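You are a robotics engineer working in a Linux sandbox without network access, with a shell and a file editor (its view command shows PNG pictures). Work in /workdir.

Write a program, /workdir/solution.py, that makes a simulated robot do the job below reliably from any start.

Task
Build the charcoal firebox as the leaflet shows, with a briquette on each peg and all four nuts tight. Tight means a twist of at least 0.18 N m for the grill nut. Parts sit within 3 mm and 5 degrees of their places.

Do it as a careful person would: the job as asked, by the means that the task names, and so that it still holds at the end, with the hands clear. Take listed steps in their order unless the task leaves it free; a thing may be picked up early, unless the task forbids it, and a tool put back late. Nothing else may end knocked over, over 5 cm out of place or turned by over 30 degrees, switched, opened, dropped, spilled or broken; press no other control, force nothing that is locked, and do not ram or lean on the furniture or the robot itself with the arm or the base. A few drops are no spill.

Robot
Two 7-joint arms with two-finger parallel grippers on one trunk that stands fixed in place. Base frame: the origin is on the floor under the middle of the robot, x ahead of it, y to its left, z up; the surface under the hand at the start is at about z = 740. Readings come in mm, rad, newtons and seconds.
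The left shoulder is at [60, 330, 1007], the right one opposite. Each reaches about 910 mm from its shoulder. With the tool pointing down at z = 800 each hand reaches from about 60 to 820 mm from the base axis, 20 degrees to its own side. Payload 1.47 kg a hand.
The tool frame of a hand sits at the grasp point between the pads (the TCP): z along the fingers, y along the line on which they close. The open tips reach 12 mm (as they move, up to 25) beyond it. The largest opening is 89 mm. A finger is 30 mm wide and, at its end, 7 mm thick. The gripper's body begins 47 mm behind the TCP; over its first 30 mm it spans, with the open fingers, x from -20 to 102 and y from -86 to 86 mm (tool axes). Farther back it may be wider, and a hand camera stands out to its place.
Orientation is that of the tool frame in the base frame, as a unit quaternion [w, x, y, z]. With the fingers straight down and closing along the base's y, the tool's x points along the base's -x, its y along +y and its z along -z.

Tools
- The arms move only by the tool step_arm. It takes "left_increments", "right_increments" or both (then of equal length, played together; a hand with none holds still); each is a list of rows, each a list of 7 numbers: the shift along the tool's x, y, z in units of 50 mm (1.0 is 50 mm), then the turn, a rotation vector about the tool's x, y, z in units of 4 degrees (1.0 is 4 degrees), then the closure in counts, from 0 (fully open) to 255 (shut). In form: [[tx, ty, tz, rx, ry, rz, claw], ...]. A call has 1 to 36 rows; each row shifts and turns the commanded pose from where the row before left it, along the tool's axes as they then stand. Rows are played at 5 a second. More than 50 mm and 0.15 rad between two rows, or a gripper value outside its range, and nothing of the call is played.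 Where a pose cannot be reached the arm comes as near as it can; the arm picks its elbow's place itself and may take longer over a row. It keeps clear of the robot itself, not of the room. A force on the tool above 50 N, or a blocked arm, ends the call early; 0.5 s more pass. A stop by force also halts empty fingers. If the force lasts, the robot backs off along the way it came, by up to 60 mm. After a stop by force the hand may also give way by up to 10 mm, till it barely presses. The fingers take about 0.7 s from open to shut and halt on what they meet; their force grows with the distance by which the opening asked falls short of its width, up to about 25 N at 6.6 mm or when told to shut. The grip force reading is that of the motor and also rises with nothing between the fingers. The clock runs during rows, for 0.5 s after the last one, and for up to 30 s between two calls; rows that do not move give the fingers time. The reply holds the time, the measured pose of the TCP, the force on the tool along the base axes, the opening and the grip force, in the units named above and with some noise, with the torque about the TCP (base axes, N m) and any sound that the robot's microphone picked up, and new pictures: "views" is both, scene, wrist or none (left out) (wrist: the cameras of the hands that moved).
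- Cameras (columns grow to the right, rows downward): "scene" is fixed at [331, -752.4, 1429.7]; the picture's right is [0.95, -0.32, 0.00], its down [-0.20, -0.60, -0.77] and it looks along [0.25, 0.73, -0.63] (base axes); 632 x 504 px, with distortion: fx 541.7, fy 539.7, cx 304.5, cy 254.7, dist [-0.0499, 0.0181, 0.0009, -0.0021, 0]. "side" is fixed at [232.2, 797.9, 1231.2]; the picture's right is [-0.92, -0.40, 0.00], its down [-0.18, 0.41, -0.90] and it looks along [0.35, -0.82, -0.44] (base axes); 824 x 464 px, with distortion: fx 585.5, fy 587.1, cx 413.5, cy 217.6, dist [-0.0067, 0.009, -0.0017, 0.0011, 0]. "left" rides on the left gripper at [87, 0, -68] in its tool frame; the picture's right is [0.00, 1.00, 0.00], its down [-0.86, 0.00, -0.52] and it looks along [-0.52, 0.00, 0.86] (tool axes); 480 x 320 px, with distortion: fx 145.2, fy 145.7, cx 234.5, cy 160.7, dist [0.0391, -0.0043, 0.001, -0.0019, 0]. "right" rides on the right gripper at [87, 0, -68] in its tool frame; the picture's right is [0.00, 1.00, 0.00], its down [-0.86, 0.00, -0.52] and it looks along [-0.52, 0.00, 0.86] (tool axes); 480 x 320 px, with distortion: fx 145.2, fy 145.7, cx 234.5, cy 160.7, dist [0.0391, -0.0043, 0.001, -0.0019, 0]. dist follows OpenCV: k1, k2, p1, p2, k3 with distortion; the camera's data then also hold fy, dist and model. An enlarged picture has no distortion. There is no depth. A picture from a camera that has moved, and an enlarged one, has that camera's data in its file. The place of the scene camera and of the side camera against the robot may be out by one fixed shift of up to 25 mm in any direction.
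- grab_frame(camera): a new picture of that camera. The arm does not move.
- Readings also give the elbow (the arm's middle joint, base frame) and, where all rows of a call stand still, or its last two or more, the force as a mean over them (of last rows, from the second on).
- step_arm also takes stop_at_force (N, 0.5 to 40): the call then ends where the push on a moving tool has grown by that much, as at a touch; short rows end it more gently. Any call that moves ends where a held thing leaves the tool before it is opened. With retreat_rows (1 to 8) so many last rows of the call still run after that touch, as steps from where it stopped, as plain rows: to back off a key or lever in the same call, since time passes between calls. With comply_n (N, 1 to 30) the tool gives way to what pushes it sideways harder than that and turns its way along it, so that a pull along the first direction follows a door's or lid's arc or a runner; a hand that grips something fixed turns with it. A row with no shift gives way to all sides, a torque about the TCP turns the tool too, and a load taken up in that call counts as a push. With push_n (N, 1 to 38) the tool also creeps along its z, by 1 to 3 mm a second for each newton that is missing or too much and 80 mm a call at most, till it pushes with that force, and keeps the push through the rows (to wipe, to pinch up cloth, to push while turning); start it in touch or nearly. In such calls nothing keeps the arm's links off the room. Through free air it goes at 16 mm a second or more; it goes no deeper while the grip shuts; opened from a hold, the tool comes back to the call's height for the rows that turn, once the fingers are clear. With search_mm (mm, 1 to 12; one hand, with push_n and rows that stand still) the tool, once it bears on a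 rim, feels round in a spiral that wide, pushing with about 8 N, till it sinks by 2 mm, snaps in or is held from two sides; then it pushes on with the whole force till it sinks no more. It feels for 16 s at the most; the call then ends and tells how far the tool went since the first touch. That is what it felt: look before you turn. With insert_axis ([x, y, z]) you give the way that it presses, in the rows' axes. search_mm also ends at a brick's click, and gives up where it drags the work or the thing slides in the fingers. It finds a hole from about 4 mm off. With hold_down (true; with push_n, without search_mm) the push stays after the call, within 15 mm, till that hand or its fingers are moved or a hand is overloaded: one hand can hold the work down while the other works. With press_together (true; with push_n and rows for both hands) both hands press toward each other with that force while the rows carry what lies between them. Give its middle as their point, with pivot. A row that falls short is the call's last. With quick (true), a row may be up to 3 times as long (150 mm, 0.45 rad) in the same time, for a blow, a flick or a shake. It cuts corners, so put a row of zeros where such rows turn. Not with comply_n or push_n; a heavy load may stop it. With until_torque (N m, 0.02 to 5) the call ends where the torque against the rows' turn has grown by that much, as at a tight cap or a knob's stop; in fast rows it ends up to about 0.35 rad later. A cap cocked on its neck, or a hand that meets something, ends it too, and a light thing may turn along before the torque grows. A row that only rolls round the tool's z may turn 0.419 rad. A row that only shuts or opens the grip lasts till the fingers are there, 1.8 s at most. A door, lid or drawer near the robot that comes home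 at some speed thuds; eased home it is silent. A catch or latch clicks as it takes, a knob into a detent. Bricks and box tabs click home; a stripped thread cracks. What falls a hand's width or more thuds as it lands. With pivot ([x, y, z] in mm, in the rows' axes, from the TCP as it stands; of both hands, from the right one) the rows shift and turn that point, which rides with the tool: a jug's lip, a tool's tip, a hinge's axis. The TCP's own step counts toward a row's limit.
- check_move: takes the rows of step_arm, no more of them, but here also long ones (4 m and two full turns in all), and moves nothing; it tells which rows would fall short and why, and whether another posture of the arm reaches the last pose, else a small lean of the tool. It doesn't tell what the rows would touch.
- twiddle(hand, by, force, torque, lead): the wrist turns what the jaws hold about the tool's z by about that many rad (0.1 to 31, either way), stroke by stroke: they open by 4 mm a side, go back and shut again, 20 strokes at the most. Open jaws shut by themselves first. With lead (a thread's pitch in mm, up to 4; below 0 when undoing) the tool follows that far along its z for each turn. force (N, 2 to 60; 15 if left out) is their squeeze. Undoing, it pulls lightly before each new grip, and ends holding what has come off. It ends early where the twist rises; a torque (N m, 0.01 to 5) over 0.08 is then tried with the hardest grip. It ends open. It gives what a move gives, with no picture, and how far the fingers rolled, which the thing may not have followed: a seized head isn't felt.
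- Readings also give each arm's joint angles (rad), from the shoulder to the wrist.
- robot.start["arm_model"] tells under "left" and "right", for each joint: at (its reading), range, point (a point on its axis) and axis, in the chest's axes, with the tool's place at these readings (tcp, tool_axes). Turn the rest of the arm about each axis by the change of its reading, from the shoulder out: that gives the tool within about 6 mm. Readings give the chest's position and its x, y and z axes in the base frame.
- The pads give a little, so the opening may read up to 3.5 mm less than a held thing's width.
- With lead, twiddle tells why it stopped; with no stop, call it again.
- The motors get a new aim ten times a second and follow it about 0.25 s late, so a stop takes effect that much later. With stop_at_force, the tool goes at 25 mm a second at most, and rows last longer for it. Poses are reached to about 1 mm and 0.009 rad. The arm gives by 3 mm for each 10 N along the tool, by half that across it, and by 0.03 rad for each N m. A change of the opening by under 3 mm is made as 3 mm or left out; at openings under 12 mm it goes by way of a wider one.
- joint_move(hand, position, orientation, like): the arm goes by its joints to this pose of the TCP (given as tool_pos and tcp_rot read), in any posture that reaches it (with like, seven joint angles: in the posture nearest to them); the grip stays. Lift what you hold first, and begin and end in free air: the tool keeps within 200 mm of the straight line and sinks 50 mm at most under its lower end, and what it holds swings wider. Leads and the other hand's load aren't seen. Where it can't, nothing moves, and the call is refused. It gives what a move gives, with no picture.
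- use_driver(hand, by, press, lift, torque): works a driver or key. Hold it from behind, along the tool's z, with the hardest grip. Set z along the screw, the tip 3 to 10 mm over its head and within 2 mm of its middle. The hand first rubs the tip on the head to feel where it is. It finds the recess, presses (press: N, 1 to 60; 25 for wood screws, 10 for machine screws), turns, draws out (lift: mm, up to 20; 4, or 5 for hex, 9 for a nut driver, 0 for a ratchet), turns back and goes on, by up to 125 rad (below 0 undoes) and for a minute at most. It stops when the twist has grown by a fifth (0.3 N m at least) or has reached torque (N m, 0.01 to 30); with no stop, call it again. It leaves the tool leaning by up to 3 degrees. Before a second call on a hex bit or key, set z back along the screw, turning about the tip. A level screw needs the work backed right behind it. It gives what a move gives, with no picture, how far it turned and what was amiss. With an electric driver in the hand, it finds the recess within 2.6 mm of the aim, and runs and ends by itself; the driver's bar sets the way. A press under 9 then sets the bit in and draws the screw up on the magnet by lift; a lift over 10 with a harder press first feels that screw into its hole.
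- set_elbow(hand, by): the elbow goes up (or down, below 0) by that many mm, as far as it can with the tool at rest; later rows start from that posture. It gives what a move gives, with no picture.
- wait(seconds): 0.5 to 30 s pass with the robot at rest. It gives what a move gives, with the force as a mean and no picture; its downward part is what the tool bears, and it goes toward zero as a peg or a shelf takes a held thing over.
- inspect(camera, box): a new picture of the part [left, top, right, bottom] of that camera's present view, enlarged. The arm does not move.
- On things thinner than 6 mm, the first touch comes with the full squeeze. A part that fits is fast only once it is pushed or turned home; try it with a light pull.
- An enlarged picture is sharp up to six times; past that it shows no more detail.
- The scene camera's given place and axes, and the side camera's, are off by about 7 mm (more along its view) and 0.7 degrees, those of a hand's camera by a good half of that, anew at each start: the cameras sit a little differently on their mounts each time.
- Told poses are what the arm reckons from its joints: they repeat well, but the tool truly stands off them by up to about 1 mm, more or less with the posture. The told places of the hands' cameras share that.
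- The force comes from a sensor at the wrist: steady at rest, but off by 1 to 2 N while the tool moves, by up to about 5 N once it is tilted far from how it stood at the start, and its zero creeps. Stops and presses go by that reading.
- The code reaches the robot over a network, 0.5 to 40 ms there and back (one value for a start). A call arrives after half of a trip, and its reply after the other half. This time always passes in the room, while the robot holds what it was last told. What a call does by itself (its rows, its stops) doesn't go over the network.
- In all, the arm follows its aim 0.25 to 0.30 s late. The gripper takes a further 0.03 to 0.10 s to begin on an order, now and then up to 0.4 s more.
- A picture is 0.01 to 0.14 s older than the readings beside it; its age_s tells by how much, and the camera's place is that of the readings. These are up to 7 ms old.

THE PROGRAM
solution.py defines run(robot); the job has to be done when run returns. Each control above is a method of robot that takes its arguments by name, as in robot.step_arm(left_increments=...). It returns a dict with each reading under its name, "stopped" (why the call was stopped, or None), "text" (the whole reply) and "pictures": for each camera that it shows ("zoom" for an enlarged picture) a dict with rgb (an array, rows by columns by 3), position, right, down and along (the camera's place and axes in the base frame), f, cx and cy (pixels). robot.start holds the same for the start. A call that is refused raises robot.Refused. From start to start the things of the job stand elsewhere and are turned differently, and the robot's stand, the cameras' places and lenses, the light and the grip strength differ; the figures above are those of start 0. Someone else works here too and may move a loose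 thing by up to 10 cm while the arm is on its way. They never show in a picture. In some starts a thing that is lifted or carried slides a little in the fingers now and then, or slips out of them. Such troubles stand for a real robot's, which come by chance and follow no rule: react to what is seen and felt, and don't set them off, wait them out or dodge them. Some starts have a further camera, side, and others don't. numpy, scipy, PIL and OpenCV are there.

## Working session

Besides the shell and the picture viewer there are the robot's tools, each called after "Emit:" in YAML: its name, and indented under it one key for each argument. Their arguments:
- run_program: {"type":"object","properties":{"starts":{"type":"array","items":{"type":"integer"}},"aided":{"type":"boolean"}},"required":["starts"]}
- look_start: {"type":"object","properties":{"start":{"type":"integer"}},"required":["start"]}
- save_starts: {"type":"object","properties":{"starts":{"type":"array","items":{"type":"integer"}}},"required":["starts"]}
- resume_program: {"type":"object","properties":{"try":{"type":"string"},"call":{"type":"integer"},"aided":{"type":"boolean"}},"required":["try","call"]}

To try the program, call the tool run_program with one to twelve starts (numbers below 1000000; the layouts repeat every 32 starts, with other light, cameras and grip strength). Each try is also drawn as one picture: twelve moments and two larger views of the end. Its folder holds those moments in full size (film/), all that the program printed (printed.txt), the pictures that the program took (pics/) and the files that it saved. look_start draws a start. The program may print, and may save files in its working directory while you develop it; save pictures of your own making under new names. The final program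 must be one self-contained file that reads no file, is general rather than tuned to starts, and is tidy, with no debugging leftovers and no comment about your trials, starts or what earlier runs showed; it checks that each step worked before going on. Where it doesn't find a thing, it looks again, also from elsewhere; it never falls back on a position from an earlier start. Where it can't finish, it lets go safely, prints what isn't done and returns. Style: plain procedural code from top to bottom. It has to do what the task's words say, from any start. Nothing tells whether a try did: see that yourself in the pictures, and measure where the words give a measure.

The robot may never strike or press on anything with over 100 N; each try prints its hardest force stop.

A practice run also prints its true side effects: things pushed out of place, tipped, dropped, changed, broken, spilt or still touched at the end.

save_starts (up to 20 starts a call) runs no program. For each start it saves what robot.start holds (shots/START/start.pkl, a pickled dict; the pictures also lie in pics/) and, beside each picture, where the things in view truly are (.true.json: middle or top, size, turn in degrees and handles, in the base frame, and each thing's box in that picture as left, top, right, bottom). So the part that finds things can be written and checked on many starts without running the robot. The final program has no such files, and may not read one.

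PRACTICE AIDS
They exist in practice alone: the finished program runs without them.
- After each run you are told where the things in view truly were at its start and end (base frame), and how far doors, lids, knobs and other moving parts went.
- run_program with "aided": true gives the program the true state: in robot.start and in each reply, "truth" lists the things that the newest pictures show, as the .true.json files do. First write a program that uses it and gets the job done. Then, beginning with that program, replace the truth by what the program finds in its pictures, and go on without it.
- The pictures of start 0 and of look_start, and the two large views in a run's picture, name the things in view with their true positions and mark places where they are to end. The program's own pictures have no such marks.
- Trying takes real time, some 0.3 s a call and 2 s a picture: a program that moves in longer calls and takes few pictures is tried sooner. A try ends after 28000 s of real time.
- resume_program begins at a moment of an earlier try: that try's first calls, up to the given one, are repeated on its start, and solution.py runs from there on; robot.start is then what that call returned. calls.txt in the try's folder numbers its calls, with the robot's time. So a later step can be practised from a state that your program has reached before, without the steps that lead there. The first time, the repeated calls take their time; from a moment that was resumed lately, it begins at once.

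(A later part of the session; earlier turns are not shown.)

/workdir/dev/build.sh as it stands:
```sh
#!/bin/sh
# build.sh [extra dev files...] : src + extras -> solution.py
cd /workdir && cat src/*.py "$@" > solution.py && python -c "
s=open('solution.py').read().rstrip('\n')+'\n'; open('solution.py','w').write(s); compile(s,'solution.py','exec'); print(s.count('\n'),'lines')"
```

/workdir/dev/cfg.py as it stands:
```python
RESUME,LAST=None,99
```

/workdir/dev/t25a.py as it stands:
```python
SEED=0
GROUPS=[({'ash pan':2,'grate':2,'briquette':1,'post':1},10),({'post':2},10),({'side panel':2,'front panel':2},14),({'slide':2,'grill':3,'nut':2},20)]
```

```bash
cd /workdir && cat src/85_survey.py src/80_building.py
```

```text
# ---------------------------------------------------------------- the job

STATIONS = [((470, 470), (480, -90)), ((730, 450), (740, -100)), ((730, 180), (760, -370)), ((470, 180), (480, -370))]
SURVEYS = [(vec(0, 0), 1140.0), (vec(-70, 60), 1100.0), (vec(-30, -70), 1170.0)]
HANDY = 525.0   # with the hearth so far ahead, a hand that points straight down reaches all of it
HOOK_OPENING, HOOK_GAP = 60.0, 7.0


def survey(aside, height):
    """Pictures of the whole table."""
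    return [picture for spots in STATIONS for picture in look_down(dict(zip(HANDS, aside + spots)), height)]


def calibrate(overview):
    """Finds how the cameras sit on the hands, from the hearth seen at three turns of each wrist."""
    base, pictures = hearth(), []
    base["pose"] = facing_robot(base)
    for hand, side in zip(HANDS, (1, -1)):
        for azimuth, slant, yaw in ((90, 28, 90), (180, 10, 180), (180, 35, 270)):
            pictures += views_of(hand, base, [direction(azimuth * side, slant)], 300, frame(R=downward(yaw * side)))
    fit([base], [ON_LEVEL], pictures, (16, 12, 8, 6, 4, 2.5, 1.5, 1), mounts=True)
    fit([base], [ON_LEVEL], pictures + overview, (3, 2, 1.5, 1, 1), mounts=True)
    say("calibrate", [round(support(base, [p]), 2) for p in pictures], fmt(base["pose"]), [fmt(m) for m in MOUNT.values()])
    return pictures


def take_stock(aside, height):
    """Looks the table over and finds what stands on it."""
    THINGS.clear()
    MOUNT.update({hand: frame() for hand in HANDS})
    overview = survey(aside, height)
    find_table(overview)
    find_clutter(overview)
    if not find("hearth", overview, at_once=1):
        raise Trouble("the hearth is not to be seen")
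    close_ups = calibrate(overview)
    if min(support(hearth(), [picture]) for picture in close_ups) < 0.3:
        raise Trouble("the close pictures of the hearth do not agree")
    find_rack(overview)
    for name in ("post", "front panel", "side panel"):
        find_in_slots(name, overview, 0.3)
    find_board(overview)
    if not named("rack") or not named("grill"):
        raise Trouble("the rack and the grill are not both to be seen")
    fixed = named("hearth") + named("rack") + named("board")
    fit(fixed, [ON_LEVEL] * len(fixed), close_ups + overview, (3, 2, 1.5, 1, 1), mounts=True)
    for name in MOVABLE:
        find_parts(name, overview)


def look_everywhere(name, last_seen=()):
    """Looks the whole table over again, from one set of places after another, till a loose part of this kind shows."""
    for manner in SURVEYS:
        pictures = survey(*manner)
        say("look everywhere", name); keep("everywhere", pictures, name, last_seen)
        find_firebox(pictures)
        for board in named("rack") + named("board"):
            find_again_with_load(board, pictures)
        for part in loose(*MOVABLE):
            views = best_pictures(centre(part), pictures)
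            if views and not refit(part, views):
                forget(part)
        for other in {name, *MOVABLE}:
            find_parts(other, pictures, last_seen if other == name else ())
        if loose(name):
            return


def nearer_hand(part):
    return "left" if centre(part)[1] > 20 else "right"


def find_again(part):
    """Looks for a part around the spot where it was last, and then all over the table."""
    name, spot, hand = part["name"], centre(part), nearer_hand(part)
    make_room(hand, spot)
    pictures = [p for aside in ((-70, 50), (-10, -50), (50, 40)) for p in look_down({hand: spot[:2] + aside}, 1070.0)]
    say("look around", name, spot); keep("around", pictures, name, [spot])
    for board in named("rack") + named("board"):
        if np.linalg.norm(centre(board) - spot) < board["radius"]:
            find_again_with_load(board, pictures)
    if not find_parts(name, pictures, [spot]):
        look_everywhere(name, [spot])


def lift_clear():
    """Lifts the hands straight up out of their work."""
    for hand in HANDS:
        if clearance(tool(hand), riding(hand), surroundings(without(THINGS, HELD.get(hand)))) < 15:
            feel(hand, within_reach(hand, shifted(tool(hand), HOVER * UP)), 5.0, 18)


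def attempt(step, *arguments):
    """Does a step; after trouble it frees the hands and finds what was lost. Returns whether the step went well."""
    lost = []
    for mishaps in range(6):
        try:
            if not mishaps:
                step(*arguments)
                return True
            lift_clear()
            for hand in list(HELD):
                (put_back if mishaps < 4 else lay_down)(hand)
            while lost:
                find_again(lost.pop())
            return False
        except Lost as loss:
            print(f"Looking again, as {loss.args[0]}.")
            forget(loss.args[1])
            lost.append(loss.args[1])
        except (Trouble, ValueError) as trouble:
            print(f"Trying again, as {trouble}.")
    return False


def move(part, goals):
    """One pick and place toward one of the goals; returns whether a hand gets at the part."""
    plan = next_move(part, goals)
    hand = plan["hand"] if plan else nearer_hand(part)
    pictures = examine(hand, part, plan["start"] @ plan["way"]["taking"] if plan else None)
    spot = centre(part)
    failures_here = sum(np.linalg.norm(at - spot) < 10 for _, _, at in SETBACKS)
    elsewhere = part["name"] in MOVABLE and failures_here % 4 == 3 and any_move(part)
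    plan = elsewhere or next_move(part, goals, [hand]) or any_move(part)
    if not plan:
        return False
    say("plan", part["name"], plan["hand"], round(plan["cost"], 1), plan["opening"], fmt(plan["start"] @ plan["way"]["taking"] @ frame(R=DOWN)), plan["goal"]["base"]["name"], fmt(plan["goal"].get("pose", part["pose"]) @ plan["way"]["holding"] @ frame(R=DOWN)))
    try:
        take(part, plan, pictures)
        deliver(plan["hand"], plan["goal"])
    except Trouble as trouble:
        if not isinstance(trouble, Lost):
            SETBACKS.append((plan["hand"], plan["way"], spot))
        raise
    return True


def standing_in(zone, parts):
    return [part for part in parts if distances(apply(part["pose"], part["cloud"]), zone["solids"]).min() < 0]


def zone_around(points, margin):
    """The space over these points and so far around them."""
    rim = cv2.convexHull((points[:, None, :2] + polygon(margin, 8)).reshape(-1, 2).astype(np.float32))[:, 0]
    return {"pose": frame(), **kind(prism(rim.astype(float), TABLE - 10, TABLE + 100, ""), spacing=50.0)}


def clear_away(zone, parts):
    """Sets one of these parts that lies in the zone down elsewhere; returns whether there was one to move."""
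    return any(move(part, [o for _, options in stopovers(part, [zone]) for o in options if o["base"] is TABLE_TOP])
               for part in standing_in(zone, parts))


def free_pull():
    """The longest useful shift of the hearth toward the robot that leaves the boards and the cloth alone, or None."""
    outline, fixed = corners(hearth()), named("rack") + named("board") + named("cloth")
    for pull, aside in itertools.product(np.arange(centre(hearth())[0] - HANDY, 40, -10), (0, 12, -12, 24, -24)):
        shift = vec(-pull, aside, 0)
        if not standing_in(zone_around(np.r_[outline + 0.1 * shift, outline + shift], 5.0), fixed):
            return shift
    return None


def best_hook(shift):
    """The hand, and its pose on the hearth, to pull the hearth by its far edge with both fingers; or None."""
    base, touch, choices = hearth(), vec(-16, 0, tip_reach(HOOK_OPENING) - 18), []
    around = surroundings(without(THINGS, base))
    for hand, lean, aside in itertools.product(HANDS, range(0, 41, 8), (0, -12, 12)):
        R = rot_x(lean) @ downward(-90)
        hook = frame(vec(aside, 75 + HOOK_GAP, 26) - R @ touch, R)
        T = base["pose"] @ hook
        room = min(clearance(shifted(T, height * UP), gripper(HOOK_OPENING), around) for height in (0, HOVER))
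        cost = strain(hand, T, HOVER + 20) + strain(hand, shifted(T, shift), HOVER) \
            + abs(aside) / 4 + 2 * max(0.0, 7 - room)
        say("hook", hand, lean, aside, round(room, 1), round(cost, 1)) if not aside else None
        if room > 1 and cost < math.inf:
            choices.append((cost, hand, hook))
    return min(choices, key=lambda choice: choice[0])[1:] if choices else None


def draw_hearth_near():
    """Slides a hearth that stands too far off toward the robot; returns whether there was anything to do."""
    base, shift = hearth(), free_pull()
    choice = None if shift is None else best_hook(shift)
    if choice is None:
        return False
    if clear_away(zone_around(np.r_[corners(base), corners(base) + shift], 20.0), loose(*MOVABLE)):
        return True
    hand, hook = choice
    make_room(hand, centre(base), centre(base) + shift)
    set_opening(hand, HOOK_OPENING)
    come_down(hand, shifted(base["pose"] @ hook, HOVER * UP))
    if locate(base, [], [photo_of(hand, corners(base))], hand, 0.42):
        start, behind = base["pose"] @ hook, HOOK_GAP * base["pose"][:3, 1]
        if not feel(hand, start, 3.0, 6):
            feel(hand, shifted(start, shift - behind), 5.0, 25)
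            say("drawn", force(hand), shift, (tool(hand) - start)[:3, 3])
            feel(hand, shifted(tool(hand), behind), 3.0, 10)
            base["pose"] = shifted(base["pose"], (tool(hand) - start)[:3, 3] * (1, 1, 0))
            follow_hearth()
        back_off(hand, HOVER)
    find_firebox_again(hand)
    return True


def part_at(name, place):
    """The part that is built in at this place, or None."""
    return next((part for part in built() if part["name"] == name
                 and np.allclose(*[apply(T, part["middle"]) for T in (part["place"], place)])), None)


def steps_left():
    parts = [part_at(name, place) for name, place in STEPS]
    return [step for step, part in zip(STEPS, parts) if not part or part["name"] == "nut" and "tight" not in part]


def advance(name, place):
    """Does the next thing that this step needs."""
    if part_at(name, place):
        tighten(part_at(name, place))
        return
    if not loose(name):
        look_everywhere(name)
        return
    parts = sorted(loose(name), key=lambda part: centre(part)[0])
    goals = options_at(parts[0], hearth(), place, ENTRY[name] + APPROACH)
    part = next((part for part in parts if misfit(part, hearth()["pose"] @ place)[0] < 10), None)
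    if part and check_seat(nearer_hand(part), part, hearth(), place, side_views(nearer_hand(part), part)):
        return
    if name == "slide" and any(clear_away(zone_around(corners(stand), 18.0), loose("briquette", "nut"))
                               for stand in named("slide's stand")):
        return
    part = part or next((part for part in parts if next_move(part, goals)), parts[0])
    if not move(part, goals):
        work_free(part)


def do_step(name, place):
    """Works at one step of the leaflet, afresh after each mishap; returns whether it got done."""
    SETBACKS.clear()
    for _ in range(6):
        if free_pull() is not None:
            attempt(draw_hearth_near)
    for tries in range(1, 16):
        attempt(advance, name, place)
        if not steps_left() or steps_left()[0][1] is not place:
            return True
        if tries % 5 == 0:
            attempt(look_everywhere, name)
    return False


def run(robot):
    chest = vec(*robot.start["chest position"])
    LINK.update(robot=robot, left=chest + (60, 330, 0), right=chest + (60, -330, 0), lenses=robot.start["pictures"])
    READING.update(robot.start)
    CLAW.update(left=0.0, right=0.0)
    if any(attempt(take_stock, *manner) for manner in SURVEYS):
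        while steps_left() and do_step(*steps_left()[0]):
            pass
    for hand in list(HELD):
        attempt(lay_down, hand)
    for hand in HANDS:
        attempt(park, hand)
    if steps_left():
        print(f"Not done: {', '.join(name for name, _ in steps_left())}.")
    else:
        print("The firebox is built and its four nuts are tight.")


# ---------------------------------------------------------------- putting parts in

# How far above its seat each part first meets what guides it, and what that is.
ENTRY = {"ash pan": 4, "grate": 7, "briquette": 26, "post": 14, "side panel": 90, "front panel": 90, "slide": 42,
         "grill": 16, "nut": 11.6 - THREAD}
GUIDES = {"grate": "ash pan", "briquette": "grate", "side panel": "post", "front panel": "post",
          "slide": "front panel", "grill": "post", "nut": "post"}
PLATES = ("side panel", "front panel", "slide")
PITCH, TIGHT = 1.0, 0.2
ASIDE = [frame((x, y, 0)) for x, y in ((0, 0), (1.2, 0), (-1.2, 0), (0, 1.2), (0, -1.2))]
ASIDE_OF_PLATES = [frame((0, y, 0), rot_z(a)) for y, a in
                   ((0, 0), (0.6, 0), (-0.6, 0), (0, 0.9), (0, -0.9), (1.2, 0), (-1.2, 0), (1.9, 0), (-1.9, 0))]


def find_firebox_again(hand):
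    """Looks from above for the firebox, first around its old place and then all over the table."""
    park(OTHER[hand])
    spot = centre(hearth())[:2]
    pictures = [p for aside in ((-110, 30), (10, -30)) for p in look_down({hand: spot + aside})]
    keep("firebox", pictures)
    if not find_firebox(pictures) and not any(find_firebox(survey(*manner)) for manner in SURVEYS):
        raise Trouble("the hearth is not to be found")


def find_base_again(hand, base):
    """Lifts the held part away and looks from above for what it is to go into."""
    back_off(hand, HOVER)
    if base is hearth():
        find_firebox_again(OTHER[hand])
    else:
        park(hand)
        rack = named("rack")[0]
        find_again_with_load(rack, look_down({"left": centre(rack)[:2] - (60, 0)}))


def guides_of(name, place):
    reach = {"nut": 10, "side panel": 70, "front panel": 70}.get(name, 100)
    return [part for part in built()
            if part["name"] == GUIDES.get(name) and np.linalg.norm((part["place"] - place)[:2, 3]) < reach]


def guided(pose, guides):
    """The pose, shifted and turned as far as its guides stand off their places."""
    if not guides:
        return pose
    due, found = [], []
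    for part in guides:
        top = part["corners"][part["corners"][:, 2] > part["corners"][:, 2].max() - 45]
        due.append(apply(nearest_alike(part, hearth()["pose"] @ part["place"]), top)[:, :2] @ (1, 1j))
        found.append(apply(part["pose"], top)[:, :2] @ (1, 1j))
    due, found = np.concatenate(due), np.concatenate(found)
    R = rot_z(np.angle(np.vdot(due - due.mean(), found - found.mean()), deg=True))
    return frame(vec(found.mean().real, found.mean().imag, 0) - R @ vec(due.mean().real, due.mean().imag, 0), R) @ pose


def watch(hand, seat, rise):
    """Sets the other hand's camera where it sees this hand's part go in, from its own side."""
    other, part = OTHER[hand], HELD[hand]
    side, T = 1 if other == "left" else -1, seat @ inverse(part["grip"])
    azimuth = side * np.clip(120 + wrap(side * heading(T[:3, 1]) - 120, 180), 75, 140)
    target = apply(seat, part["middle"])
    target[2] = apply(seat, part["corners"])[:, 2].min() + rise - 8
    working = [hand_as_thing(shifted(T, height * UP), part["width"], 10.0) for height in (0, rise, rise + 80)]
    pose = viewpoint(other, target, direction(azimuth, 55), 330, avoid=working, seen_through=built() + [part])
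    travel({other: parking(other) if pose is None else pose}, exactly=False)


def locate(base, parts, pictures, hand, least=0.36):
    """Measures the base, these parts on it and what the hand holds, all against each other.

    Returns whether the pictures show the base near where it was.
    """
    held, astray = [HELD[hand]] if hand in HELD else [], trust(hand, pictures)
    before = base["pose"] = frame(base["pose"][:3, 3], rot_z(heading(base["pose"][:, 0])))
    whole = firebox() if base is hearth() else dict(base, members=[base])
    turned = [before @ frame(R=rot_z(a)) for a in (-1.5, 0, 1.5)]
    poses = best_poses(whole, turned, grid(0.8, 6, 6, 0), pictures, 0.8, keep=2, most=300)
    if refine(whole, doubt((1.5, 1.5, 0.5), (0.1, 0.1, 0.5)), poses, pictures, astray) < least:
        say("base lost", whole["support"]); show("lost", pictures, [whole])
        return False
    base["pose"], seen = whole["pose"], whole["support"]
    follow_hearth()
    for picture in pictures:
        picture.update(told=shifted(picture["told"], picture["shift"]), shift=np.zeros(3))
    near = np.minimum(astray, 0.3)
    for part in parts:
        refine(part, doubt((1, 1, 0.5), 1), best_poses(part, [part["pose"]], grid(0.7, 4, 4, 0), pictures, 0.7),
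               pictures, near)
    for part in held:
        refine(part, in_fingers(hand), swayed(hand, pictures, 4, 1, grid(0.7, 3, 1, 3), 0.7), pictures, near)
    whole = firebox(parts) if base is hearth() else whole
    fit([whole] + parts + held, [doubt((0.7, 0.7, 0.4), (0.1, 0.1, 0.3))] + [doubt((1, 1, 0.5), 1)] * len(parts)
        + [in_fingers(hand)] * len(held), pictures, (2, 1.5, 1, 1), astray)
    base["pose"] = whole["pose"]
    for part in parts:
        part["sits"] = inverse(base["pose"]) @ part["pose"]
    follow_hearth()
    for part in held:
        part["grip"] = inverse(tool(hand)) @ part["pose"]
    say("build", np.round(gap(before, base["pose"]), 2), round(seen, 2), [round(support(p, pictures), 2) for p in parts + held], np.round(pictures[-1]["shift"], 1), [np.round((p["sits"] - p["place"])[:3, 3], 1) for p in parts if "place" in p])
    show("build", pictures, [whole] + parts + held)
    return True


def check_room(hand, seat):
    """Makes sure that the hand, as it now holds the part, can bring it to this seat."""
    part = HELD[hand]
    T = seat @ inverse(part["grip"])
    room = clearance(T, gripper(part["width"]), surroundings(without(THINGS, part)))
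    say("room", round(room, 1), round(spare_reach(hand, T)))
    if not can_reach(hand, T, 0.0) or room < -0.5:
        raise Trouble(f"the {part['name']} sits badly in the fingers")


def line_up(hand, goal):
    """Holds the part over its place and measures both by the cameras of both hands.

    Returns the poses in which the part enters its guides and in which it is seated.
    """
    part, base, rise = HELD[hand], goal["base"], goal["rise"]
    guides = guides_of(part["name"], goal["place"]) if base is hearth() else []
    stand_off = frame((0, -8 if part["name"] == "slide" else 0, 0))
    for least in (0.42, 0.37, 0.32):
        seat = base["pose"] @ goal["place"]
        check_room(hand, seat)
        make_room(hand, seat[:3, 3])
        come_down(hand, shifted(seat, rise * UP) @ stand_off @ inverse(part["grip"]))
        watch(hand, seat, rise)
        mouth = apply(seat, part["middle"])
        mouth[2] = corners(part)[:, 2].min() - APPROACH
        pictures = [photo_of(h, np.r_[corners(part), mouth + grid(45, 45, 45, 0)]) for h in (hand, OTHER[hand])]
        if not check_grip(hand, pictures):
            raise Trouble(f"the {part['name']} has turned in the fingers")
        if locate(base, guides, pictures, hand, least if base is hearth() else 0.3):
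            seat = base["pose"] @ goal["place"]
            check_room(hand, seat)
            hover = shifted(seat, rise * UP) @ stand_off
            if max(gap(part["pose"], hover)) > 2.5:
                feel(hand, hover @ inverse(part["grip"]), 5.0, 7)
            entry = shifted(guided(seat, guides), (rise - APPROACH) * UP)
            return entry, guided(seat, guides) if part["name"] in ("slide", "grill", "nut") else seat
        find_base_again(hand, base)
    raise Trouble(f"the {base['name']} is not to be seen under the {part['name']}")


def lower(hand, entry, seat):
    """Lowers the held part, trying a little to each side where it meets a rim; returns whether it is seated."""
    part = HELD[hand]
    height = apply(entry, part["corners"])[:, 2]
    leading = apply(part["grip"], part["corners"][height < height.min() + 3])
    depth = entry[2, 3] - seat[2, 3]
    for aside in ASIDE_OF_PLATES if part["name"] in PLATES else ASIDE:
        above = shifted(entry @ aside, 3 * UP)
        if not adjust(hand, above @ inverse(part["grip"]), leading) and part["pose"][2, 3] > above[2, 3] + 3:
            return False
        lined_up = inverse(above) @ tool(hand)
        met = feel(hand, shifted(above, -(3 + min(7, depth + 2)) * UP) @ lined_up, 1.2, 5)
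        say("peck", aside[:2, 3], round(heading(aside[:, 0]), 1), round(part["pose"][2, 3] - entry[2, 3], 1))
        if part["pose"][2, 3] < entry[2, 3] - min(2.5, depth / 2):
            break
        back_off(hand, above[2, 3] - part["pose"][2, 3])
    else:
        return False
    if not met and depth > 12:
        met = feel(hand, shifted(seat, 4 * UP) @ lined_up, 4.0, 6)
    if not met and depth > 5:
        feel(hand, shifted(seat, -2 * UP) @ lined_up, 1.0, 6)
    say("short", round(part["pose"][2, 3] - seat[2, 3], 1))
    return part["pose"][2, 3] < seat[2, 3] + 2


def check_seat(hand, part, base, place, pictures):
    """Measures a part that lies near its place; on the hearth it counts as built in only if it sits right."""
    if not locate(base, [part], pictures, hand) or not is_there(part, pictures):
        return False
    right_way_up(part, pictures)
    distance, angle = misfit(part, base["pose"] @ place)
    say("seat", part["name"], round(support(part, pictures), 2), round(distance, 1), round(angle, 1))
    if distance > 2.7 or angle > (10 if part["name"] == "nut" else 4.5):
        return False
    if base is hearth():
        part.update(place=place, sits=inverse(base["pose"]) @ part["pose"])
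    return True


def put_in(hand, goal):
    """Lowers the held part into its place, lets go, and looks how it sits."""
    part = HELD[hand]
    for tries in range(3):
        if tries == 2:
            find_base_again(hand, goal["base"])
        entry, seat = line_up(hand, goal)
        if lower(hand, entry, seat):
            let_go(hand)
            part["pose"] = seat
            pictures = [photo_of(h, corners(part), 30) for h in (hand, OTHER[hand])]
            check_seat(hand, part, goal["base"], goal["place"], pictures)
            return
        feel(hand, shifted(tool(hand), max(8.0, entry[2, 3] + 10 - part["pose"][2, 3]) * UP), 4.0, 15)
    raise Trouble(f"the {part['name']} would not go in")


def set_down(hand, goal):
    part = HELD[hand]
    make_room(hand, goal["pose"][:3, 3])
    come_down(hand, shifted(goal["pose"], goal["rise"] * UP) @ inverse(part["grip"]))
    if not glance(hand):
        raise Trouble(f"the {part['name']} has turned in the fingers")
    T = goal["pose"] @ inverse(part["grip"])
    if adjust(hand, shifted(T, 15 * UP), within=1.5) and not feel(hand, shifted(T, 6 * UP), 4.0, 5):
        feel(hand, shifted(T, -1.5 * UP), 1.0, 3)
    let_go(hand)


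def deliver(hand, goal):
    if goal["base"] is AIR:
        put_back(hand)
    elif goal["base"] is TABLE_TOP:
        set_down(hand, goal)
    else:
        put_in(hand, goal)


def put_back(hand):
    """Frees the hand of a part that it cannot put in as it holds it."""
    part = HELD[hand]
    glance(hand)
    grip, around = inverse(part["grip"]), surroundings(without(THINGS, part))
    as_held = options_at(part, TABLE_TOP, resting(part["name"], part["pose"][:3, :3], free_spot(part), TABLE), 30, 200)
    seats = [option for name, place in STEPS[len(built()):][:1] if name == part["name"]
             for option in options_at(part, hearth(), place, ENTRY[name] + APPROACH, 60)]
    options = ways_back(part) + (seats if part["name"] in RESCUES else as_held)
    goal = roomiest(ranked(hand, grip, options), grip, part["width"], [3.0], around)[1]
    if goal is None and part["name"] in RESCUES:
        hand, goal = OTHER[hand], hand_over(hand, options)
    deliver(hand, goal or as_held[0])


def lay_down(hand):
    """Lowers the part, as it is held, on a bare spot nearby till something bears it, and lets go."""
    part = HELD[hand]
    aside = (free_spot(part, near=centre(part)[:2]) - centre(part)) * (1, 1, 0)
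    play({hand: route(hand, shifted(tool(hand), aside)) or [tool(hand)]})
    feel(hand, shifted(tool(hand), (TABLE - corners(part)[:, 2].min()) * UP), 4.0, 4)
    let_go(hand)


def screw_down(hand):
    """Turns the nut between the open fingers till it is tight; returns whether the twist was reached."""
    for lead in (PITCH, PITCH, PITCH, 0.0):
        reply = command("twiddle", hand=hand, by=14.0, lead=lead, torque=TIGHT, force=60.0 if lead == 0 else 15.0)
        say("twiddle", reply["stopped"], reply["text"].split("chest axes")[1].split("\n", 1)[1].replace("\n", " / "))
        if "torque" in (reply["stopped"] or ""):
            reply = command("twiddle", hand=hand, by=1.2, torque=1.3 * TIGHT, force=60.0)
            say("twiddle", reply["stopped"], reply["text"].split("chest axes")[1].split("\n", 1)[1].replace("\n", " / "))
            return True
    return False


def side_views(hand, part):
    """Pictures of a part on the hearth from two sides."""
    toward_arm = heading(LINK[hand] - centre(part))
    slant = 50 if part["name"] == "nut" else 35
    return views_of(hand, part, [direction(toward_arm + a, slant) for a in (-45, 45)], 180 + 1.5 * part["radius"])


def tighten(nut):
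    """Screws down a nut that is set on its stud, and looks whether it went all the way."""
    home = shifted(nut["place"], -THREAD * UP)
    way = grips(25.5, ACROSS, (0, 0, 9), (0,), (5.5,))[0]
    upright = options_at(nut, hearth(), shifted(home, (nut["sits"] - home)[:3, 3]), HOVER)
    choices = [(cost + np.linalg.norm(tool(hand)[:3, 3] - centre(nut)) / 20, hand, option["pose"])
               for hand in HANDS for cost, option in ranked(hand, way["holding"], upright)]
    if not choices:
        raise Trouble("no hand gets at the nut")
    _, hand, nut["pose"] = min(choices, key=lambda choice: choice[0])
    park(OTHER[hand])
    set_opening(hand, 36)
    reach_for(hand, nut, way)
    twisted = screw_down(hand)
    back_off(hand, HOVER)
    pictures = side_views(hand, nut)
    poses = best_poses(nut, [hearth()["pose"] @ home], grid(0.8, 3, 3, 8), pictures, 0.8)
    refine(nut, doubt(1.0, 0.2), poses, pictures)
    nut["sits"] = inverse(hearth()["pose"]) @ nut["pose"]
    locate(hearth(), [nut], pictures, hand)
    say("nut", twisted, round(nut["support"], 2), np.round((nut["sits"] - home)[:3, 3], 1))
    if not twisted or abs(nut["sits"][2, 3] - home[2, 3]) > 2.7:
        raise Trouble("a nut is not tight yet")
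    nut["tight"] = True
```

```bash
cd /workdir && for d in runs/055* runs/056*; do echo $d $(ls $d | wc -l); done; cat dev/t25a.py dev/t25.py; cat dev/go.sh
```

```text
runs/055_start120 81
runs/055_start121 83
runs/055_start122 89
runs/055_start123 70
runs/055_start124 87
runs/055_start125 75
runs/055_start126 62
runs/055_start127 48
runs/056_start132 0
runs/056_start133 0
runs/056_start134 0
runs/056_start135 0
runs/056_start136 0
runs/056_start137 0
runs/056_start138 0
runs/056_start139 0
runs/056_start140 0
runs/056_start141 0
runs/056_start142 0
runs/056_start143 0
#!/bin/sh
# go.sh LAST [run call] : build a logged test that stops once LAST parts are in; with run+call it resumes there
cd /workdir; f=None
if [ -n "$2" ]; then d=$(ls -d runs/$2*); f=$(printf "'%s/state_%04d.pkl'" /workdir/$d $3); fi
echo "RESUME,LAST=$f,$1" > dev/cfg.py; dev/build.sh dev/dbg.py dev/cfg.py $EXTRA
cat: dev/t25.py: No such file or directory
```

```bash
cd /workdir && cat src/60_grips.py
```

```text
# ---------------------------------------------------------------- choosing grips and moves

ACROSS, ALONG = vec(1, 0, 0), vec(0, 1, 0)
HOVER, APPROACH, MOST_LEAN = 45.0, 22.0, 57.0
TABLE_TOP = {"name": "table", "pose": frame()}
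AIR = {"name": "air"}
MEETING = vec(400, 0, 980)
SETBACKS = []  # the hand, the grip and the part's spot each time that the present step went wrong


def grips(width, axis, point, leans, depths, toward=-UP, margin=7.0, cost=0.0):
    """Ways to hold a part: closing along axis, the fingertips so deep beyond the point, at each lean."""
    ways = []
    for lean, side, (rank, depth) in itertools.product(leans, (1, -1), enumerate(depths)):
        y, z = side * axis, turn(math.radians(lean) * axis) @ toward
        pose = frame(vec(*point) + z * (depth - tip_reach(width)), np.c_[np.cross(y, z), y, z])
        ways.append({"holding": pose, "taking": pose, "width": width, "slack": 2.5, "margin": margin,
                     "cost": cost + 3 * rank + 0.1 * abs(lean)})
    return ways


def both_ways(*leans):
    return sorted({sign * lean for lean in leans for sign in (1, -1)}, key=abs)


def panel_grips():
    """A far panel is pinched with the tool askew, and swings into line as it leaves its slot."""
    hinge = frame((0, 0, 80))
    return grips(2, ALONG, (0, 0, 76), both_ways(0, 8, 16, 24), (22, 12), margin=8) + [
        dict(way, taking=hinge @ frame(R=rot_x(skew)) @ inverse(hinge) @ way["holding"], slack=9.0,
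             cost=way["cost"] + 10 + abs(skew) / 2)
        for way in grips(2, ALONG, (0, 0, 80), both_ways(0, 12), (8,), margin=9) for skew in both_ways(7, 13, 19)]


def rim_grips(outwards, skews):
    """Ways to pinch a panel by its faces at these edges, with the tool askew by each of these angles."""
    ways = []
    for out, share, lean, skew in itertools.product(outwards, (0, 1, -1), both_ways(0, 25, 50), skews):
        along, half = np.cross(out, ALONG), vec(55.5, 0, 44)
        point = vec(0, 0, 44) + out * half + share * along * (half - 25)
        deepest = 10 * math.cos(math.radians(lean)) + 16 * abs(math.sin(math.radians(lean)))
        hinge, spread = frame(point - out * deepest / 2), deepest * abs(math.sin(math.radians(skew)))
        swung = hinge @ frame(R=turn(math.radians(skew) * along)) @ inverse(hinge)
        ways += [dict(way, taking=swung @ way["holding"], slack=2.5 + spread, lengthwise=True) for way in
                 grips(2, ALONG, point, (lean,), (10,), -out, 5 + spread / 2, 2 * abs(share) + abs(skew) / 2)]
    return ways


def span_grips():
    """Ways to pinch a panel that lies level but raised, between its top and bottom edges."""
    return [dict(way, lengthwise=True) for face, x in itertools.product((1, -1), (0, 10, -10, 20, -20)) for way in
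            grips(88, UP, (x, face, 44), both_ways(0, 8, 16), (5.5,), -face * ALONG, 0.4, 30 + abs(abs(x) - 10) / 4)]


def corner_grips(width, corners_at, depths, margin, cost=0.0):
    """Ways to hold a part with one corner of each pad, given as: lean, which corner, and its y and z."""
    return [way for lean, side, y, z in corners_at for way in
            grips(width, ACROSS, vec(0, y, z) - rot_x(lean) @ (16 * side * ALONG), (lean,), depths, -UP, margin, cost)]


def knob_grips():
    """The slide by its knob, with the fingers just clear of its face."""
    from_above = [(lean, 1, -3, 40) for lean in (15, 30, 5, 45, 60)]
    from_the_front = [(75, 1, -3, 46), (90, 1, -3, 50), (105, -1, -3, 35), (120, -1, -3, 38), (140, -1, -3, 44)]
    return corner_grips(14, from_above, (0, -3), 5) + corner_grips(14, from_the_front, (0, -3), 5, 15)


GRIPS = {
    "ash pan": grips(2, ALONG, (0, -44, 12), both_ways(0, 8), (6, 4)),
    "grate": grips(78.8, unit(vec(1, 1, 0)), (0, 0, 26), both_ways(0, 10, 20), (10, 6), margin=5),
    "briquette": grips(33, ACROSS, (0, 0, 30), both_ways(0, 10, 20, 30, 40), (9, 4, -1))
    + grips(38, ALONG, (0, 0, 22), both_ways(30, 45, 60, 90), (10, 5), cost=15),
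    "post": grips(18, ACROSS, (0, 0, 88), both_ways(0, 8, 16, 24, 32), (22, 14))
    + [way for z in (70, 85, 45, 30) for way in
       grips(18, ACROSS, (0, 0, z), both_ways(45, 55, 90), (4, 1, -2), cost=20 + abs(z - 70) / 2)],
    "side panel": panel_grips(),
    "front panel": panel_grips(),
    "slide": knob_grips()
    + grips(64, ACROSS, (0, 0, 38), both_ways(0, 25, 45, 55, 65), (8, 5.5, 3), toward=-ALONG, cost=10),
    "grill": grips(43.2, ALONG, (0, 0, 2.5), both_ways(0, 6, 12), (5, 1.4), margin=3.2)
    + grips(43.2, ALONG, (0, 19, 2.5), both_ways(0, 6, 12), (5,), margin=3.2, cost=8),
    "nut": grips(25.5, ACROSS, (0, 0, 9), (0, 20, 40, 50, 65, 90, 135, 180), (5, 2), margin=6)
    + grips(25.5, ACROSS, (0, 9, 9), (0, 180), (5, 2), margin=6, cost=15)
    + corner_grips(25.5, [(145, 1, -3, 13.3), (135, 1, -3, 13.3)], (0,), 6, 15),
}

# How a panel can be lifted once it has fallen, and how the other hand can then take it over.
SKEWS = both_ways(0, 15, 30, 45)
RESCUES = {"side panel": rim_grips((UP, ACROSS, -ACROSS, -UP), SKEWS) + span_grips(),
           "front panel": rim_grips((UP, ACROSS, -ACROSS), SKEWS) + span_grips()
           + grips(72, ACROSS, (0, -3, 30), both_ways(0, 8, 16), (1,), ALONG, 6, 15)}
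TAKEOVERS = rim_grips((UP, ACROSS, -ACROSS), (0,))

# How each part can be set down on the table, to be taken afresh, and what that costs.
SET_DOWN = {
    "ash pan": [(0, spun(LEVEL, 90, 45))],
    "grate": [(0, spun(LEVEL, 90, 45))],
    "grill": [(0, spun(LEVEL, 180, 45))],
    "briquette": [(0, LEVEL), (20, spun([rot_y(90)], 180, 45))],
    "post": [(0, spun([rot_x(90)], 360, 45))],
    "slide": [(10, spun([rot_x(65)], 360, 45)), (25, spun([rot_x(-90)], 360, 45))],
    "nut": [(0, LEVEL), (40, spun([rot_x(90)], 360, 90))],
}


def strain(hand, T, rise, most_lean=MOST_LEAN):
    """A cost for working at this pose and so far above it; infinite where the arm cannot."""
    lean = math.degrees(math.atan2(math.hypot(T[0, 2], T[1, 2]), -T[2, 2]))
    if lean > most_lean:
        return math.inf
    spare = min(spare_reach(hand, T), spare_reach(hand, shifted(T, rise * UP)))
    twist = abs(lean_and_roll(hand, T)[1] - 180)
    if spare < 6 or twist > 150 or cramped(hand, T):
        return math.inf
    return 0.2 * lean + 0.03 * twist + 0.2 * max(0.0, twist - 115) + 0.6 * max(0.0, 25 - spare) \
        + 0.8 * max(0.0, 10 - wrist_bend(hand, T))


def options_at(part, base, place, rise, cost=0.0):
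    """The part at this place on the base, in each of the turns in which it looks the same."""
    return [{"base": base, "place": place @ S, "pose": base["pose"] @ place @ S, "rise": rise, "cost": cost}
            for S in part["alike"]]


def ranked(hand, grip, options):
    costs = [(o["cost"] + strain(hand, o["pose"] @ grip, o["rise"]), o) for o in options]
    return sorted([pair for pair in costs if pair[0] < math.inf], key=lambda pair: pair[0])


def roomiest(choices, grip, width, margins, around):
    """Of the ranked options, the best that leaves the fingers room: (cost, option, opening)."""
    best = (math.inf, None, None)
    for (cost, option), (rank, margin) in itertools.product(choices, enumerate(margins)):
        if cost + 3 * rank < best[0]:
            T, wide = option["pose"] @ grip, min(max(width + 2 * margin, 13), FULL_OPENING)
            room = min(clearance(T, gripper(wide), around), clearance(T, gripper(width), around),
                       clearance(shifted(T, 15 * UP), gripper(wide), around))
            total = cost + 3 * rank + 5 * max(0.0, 3.5 - room)
            if room > 0.8 and total < best[0]:
                best = (total, option, wide)
    return best


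def setback(hand, way):
    return sum((4 + 8 * (way is failed)) * (hand == by) for by, failed, _ in SETBACKS)


def plan_move(part, goals, hands=HANDS):
    """The best hand and grip to take the part from where it is to one of the goals, or None."""
    around = surroundings(without(THINGS, part.get("stands for", part)))
    starts = options_at(part, TABLE_TOP, part["pose"], HOVER)
    plan = {"cost": math.inf}
    for way, hand in itertools.product(sorted(GRIPS[part["name"]], key=lambda way: way["cost"]), hands):
        cost = way["cost"] + setback(hand, way)
        ends = ranked(hand, way["holding"], goals) if cost < plan["cost"] else []
        begins = ranked(hand, way["taking"], starts) if ends else []
        if not begins or cost + begins[0][0] + ends[0][0] >= plan["cost"]:
            continue
        taking, start, width = roomiest(begins, way["taking"], way["width"],
                                        sorted({way["margin"], min(way["margin"], 4.0)}, reverse=True), around)
        if cost + taking + ends[0][0] < plan["cost"]:
            leaving, goal, _ = roomiest(ends, way["holding"], way["width"], [3.0], around)
            if cost + taking + leaving < plan["cost"]:
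                plan = {"cost": cost + taking + leaving, "hand": hand, "way": way, "start": start["pose"],
                        "goal": goal, "opening": width}
    return plan if plan["cost"] < math.inf else None


def free_spot(part, keep_off=(), near=(400, 0)):
    """A bare spot of the table, by default handy for both arms, with room for the part and a hand around it."""
    spots = np.array([(x, y, TABLE + 4) for x in range(330, 561, 15) for y in range(-330, 421, 15)], float)
    spots = spots[spots[:, 0] > FIELD[ON_TABLE][:, 0].min() + 80 + part["radius"]]
    others = solids_of(without(THINGS, part) + list(keep_off))
    room = np.min([distances(spots + height * UP, others) for height in (0, 20)], 0) - part["radius"]
    return spots[np.argmax(np.minimum(room, 70) - 0.1 * np.linalg.norm(spots[:, :2] - near, axis=1))]


def on_table(part, pose, cost):
    """How the part may be let go to rest at this pose; a nut may fall a little, to leave the fingers room."""
    return [option for drop in ((0, 5, 8, 12) if part["name"] == "nut" else (0,))
            for option in options_at(part, TABLE_TOP, shifted(pose, drop * UP), 30, cost + drop)]


def stopovers(part, keep_off=()):
    """Where the part can be set down between two grips: how it then rests, and how it may be let go."""
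    name, spot, stops = part["name"], free_spot(part, keep_off), []
    for cost, turns in SET_DOWN.get(name, []):
        stops += [(pose, on_table(part, pose, cost)) for pose in [resting(name, R, spot, TABLE) for R in turns]]
    for base, slot in free_slots(name, part):
        stops.append((base["pose"] @ slot, options_at(part, base, slot, 16 + APPROACH)))
    return stops


def ways_back(part):
    return [option for _, options in stopovers(part) for option in options]


def drawn_back(T, distance):
    return T @ frame((0, 0, -distance))


def plan_rescue(part, hands):
    """The best hand and grip to lift a fallen panel, or None."""
    around, slots, choices = surroundings(without(THINGS, part)), ways_back(part), []
    for way, hand in itertools.product(RESCUES[part["name"]], hands):
        T = part["pose"] @ way["taking"]
        cost = way["cost"] + setback(hand, way) + max(strain(hand, T, HOVER), strain(hand, drawn_back(T, HOVER), 20))
        if cost < math.inf:
            choices.append((cost + 20 * (not ranked(hand, way["holding"], slots)), hand, way, T))
    plan = {"cost": math.inf}
    for cost, hand, way, T in sorted(choices, key=lambda choice: choice[0]):
        wide = min(max(way["width"] + 2 * way["margin"], 13), FULL_OPENING)
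        if cost < plan["cost"] and clearance(T, gripper(wide), around) > -2:
            room = min(clearance(drawn_back(T, back), gripper(wide), around) for back in (0, 15, 30, HOVER))
            total = cost + 5 * max(0.0, 3.5 - room)
            if room > -2 and total < plan["cost"]:
                plan = {"cost": total, "hand": hand, "way": way, "start": part["pose"], "goal": {"base": AIR},
                        "opening": wide}
    return plan if plan["cost"] < math.inf else None


def plan_meeting(giver, goals):
    """Where the giver's panel can pass to the other hand, so that this can bring it to one of the goals.

    Returns the giver's pose, the other hand's grip and its goal.
    """
    part, taker, choices = HELD[giver], OTHER[giver], []
    given, around = inverse(part["grip"]), surroundings(without(THINGS, part))
    for way in TAKEOVERS:
        ends = ranked(taker, way["holding"], goals)
        axes = [given[:3, 2], way["holding"][:3, 2]][::1 if giver == "left" else -1]
        if not ends or not 50 < angle_between(*axes) < 160:
            continue
        for pitch, yaw in itertools.product((0, -25, 25), (0, -30, 30)):
            inward = [rot_z(yaw) @ rot_y(pitch) @ vec(0, side, -1) for side in (-1, 1)]
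            R = Rotation.align_vectors(inward, axes)[0].as_matrix()
            pose = frame(MEETING - R @ part["middle"], R)
            cost = way["cost"] + ends[0][0] + abs(pitch) / 5 + abs(yaw) / 5 \
                + strain(giver, pose @ given, 0, 80) + strain(taker, pose @ way["holding"], 0, 80)
            choices.append((cost, pose, way, ends))
    for cost, pose, way, ends in sorted(choices, key=lambda choice: choice[0]):
        giving = surroundings([hand_as_thing(pose @ given, min(part["width"] + 12, FULL_OPENING))])
        if cost < math.inf and all(clearance(drawn_back(pose @ way["holding"], back), gripper(20), giving) > 6
                                   for back in (0, 25, 50)):
            goal = roomiest(ends, way["holding"], way["width"], [3.0], around)[1]
            if goal:
                return pose @ given, way["holding"], goal
    raise Trouble(f"the {part['name']} cannot pass from hand to hand")


def next_move(part, goals, hands=HANDS):
    """The first of up to three moves that bring the part to one of the goals, or None."""
    if part["name"] in RESCUES and part["pose"][2, 2] < 0.99:
        return plan_rescue(part, hands) or plan_rescue(part, HANDS)
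    for moves in (1, 2, 3):
        plan = plan_move(part, goals, hands) or plan_move(part, goals)
        if plan or moves == 3:
            return plan
        onward = [(plan_move({**part, "pose": pose, "stands for": part}, goals), options)
                  for pose, options in stopovers(part)]
        goals = [dict(o, cost=o["cost"] + then["cost"]) for then, options in onward if then for o in options]


def any_move(part):
    """A move that takes the part, however it lies, to a bare spot where it can settle afresh; or None."""
    spot = free_spot(part, [part])
    poses = [resting(part["name"], rot_z(a) @ part["pose"][:3, :3], spot, TABLE) for a in range(45, 360, 45)]
    return plan_move(part, [o for pose in poses for o in on_table(part, pose, 0)]) if part["name"] in SET_DOWN else None


def ways_out(part):
    """Level shifts along which the part can slide, those that bring it into the open first."""
    points, ways = apply(part["pose"], part["cloud"]), []
    walls = [solid for solid in solids_of(without(THINGS, part)) if solid[1][:, 2].max() > points[:, 2].min() + 3]
    at_first = min(0.0, distances(points, walls).min())
    for azimuth, length in itertools.product(range(0, 360, 10), (45, 80, 120)):
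        shift = rot_z(azimuth) @ (length, 0, 0)
        room = [distances(points + share * shift, walls).min() for share in np.linspace(0.1, 1, length // 10)]
        if min(room) > at_first - 2 and (centre(part) + shift)[0] > FIELD[ON_TABLE][:, 0].min() + 80 + part["radius"]:
            ways.append((0.1 * length - min(room[-1], 35) - 0.2 * min(np.mean(room), 35), shift))
    return [shift for _, shift in sorted(ways, key=lambda way: way[0])]


def lowest_tip(fingers, R):
    """Where the fingers, turned by R, reach lowest, from the TCP."""
    tips = corners_of(fingers) @ R.T
    return tips[tips[:, 2] < tips[:, 2].min() + 0.5].mean(0)


def plan_drag(part):
    """The hand, its pose and the shift with which fingertips on the part's top slide it into the open; or None."""
    plumb = centre(part) + np.arange(-60, 60, 0.5)[:, None] * UP
    top = plumb[np.flatnonzero(distances(plumb, solids_of([part])) < 1)[-1]]
    around, fingers, stances = surroundings(without(THINGS, part)), gripper(0), []
    for yaw, (lean, aside) in itertools.product(range(0, 360, 10), ((0, 0), (0, 5), (0, -5), (20, -4), (-20, 4),
                                                                    (40, -4), (-40, 4))):
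        R = rot_z(yaw) @ rot_x(lean) @ DOWN
        T = frame(top + rot_z(yaw) @ (aside * ALONG) - lowest_tip(fingers, R), R)
        room = min(clearance(shifted(T, height * UP), fingers, around) for height in (0, 25))
        if room > 1:
            stances += [(strain(hand, T, HOVER) + abs(aside) + 5 * max(0.0, 4 - room), hand, T) for hand in HANDS]
    stances.sort(key=lambda stance: stance[0])
    for shift, (cost, hand, T) in itertools.product(ways_out(part)[:12], stances):
        if cost + strain(hand, shifted(T, shift), HOVER) < math.inf \
                and all(clearance(shifted(T, share * shift), fingers, around) > 1 for share in np.linspace(1, 0.1, 8)):
            return hand, T, shift
    return None


def plan_push(part):
    """The hand, its pose and the shift with which fingertips behind the part push it into the open; or None."""
    points, fingers = apply(part["pose"], part["cloud"]), gripper(0)
    everything, others = surroundings(THINGS), surroundings(without(THINGS, part))
    heights, near = np.arange(points[:, 2].min() + 3.5, points[:, 2].max() - 2.5, 3.0)[:4], solids_of(THINGS)

    def behind(ahead, height):
        met = points[points[:, 2] > height]
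        return vec(*(met.mean(0) - ahead * (((met.mean(0) - met) @ ahead).max() + 20))[:2], height)

    for shift in [s for s in ways_out(part) if distances(behind(unit(s), heights[-1] + 4)[None], near)[0] > 4][:24]:
        ahead, stances = unit(shift), []
        for height, yaw, lean in itertools.product(heights, range(0, 360, 90), both_ways(0, 20, 35, 50)):
            R = turn(math.radians(lean) * ahead) @ downward(heading(shift) + yaw)
            T = frame(behind(ahead, height) - lowest_tip(fingers, R), R)
            for hand, aside in itertools.product(HANDS, (0, 4, -4)):
                stance = shifted(T, aside * np.cross(ahead, UP))
                stances.append((strain(hand, stance, HOVER) + 2 * height + abs(aside) + yaw % 180 / 20, hand, stance))
        for cost, hand, T in sorted(stances, key=lambda stance: stance[0]):
            if cost < math.inf and strain(hand, shifted(T, shift), HOVER) < math.inf \
                    and all(clearance(shifted(T, up * UP), fingers, everything) > 1.5 for up in (0, 25)) \
                    and all(clearance(shifted(T, s * shift), fingers, others) > 1.5 for s in np.linspace(1, 0.1, 8)):
                return hand, T, shift
    return None
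```

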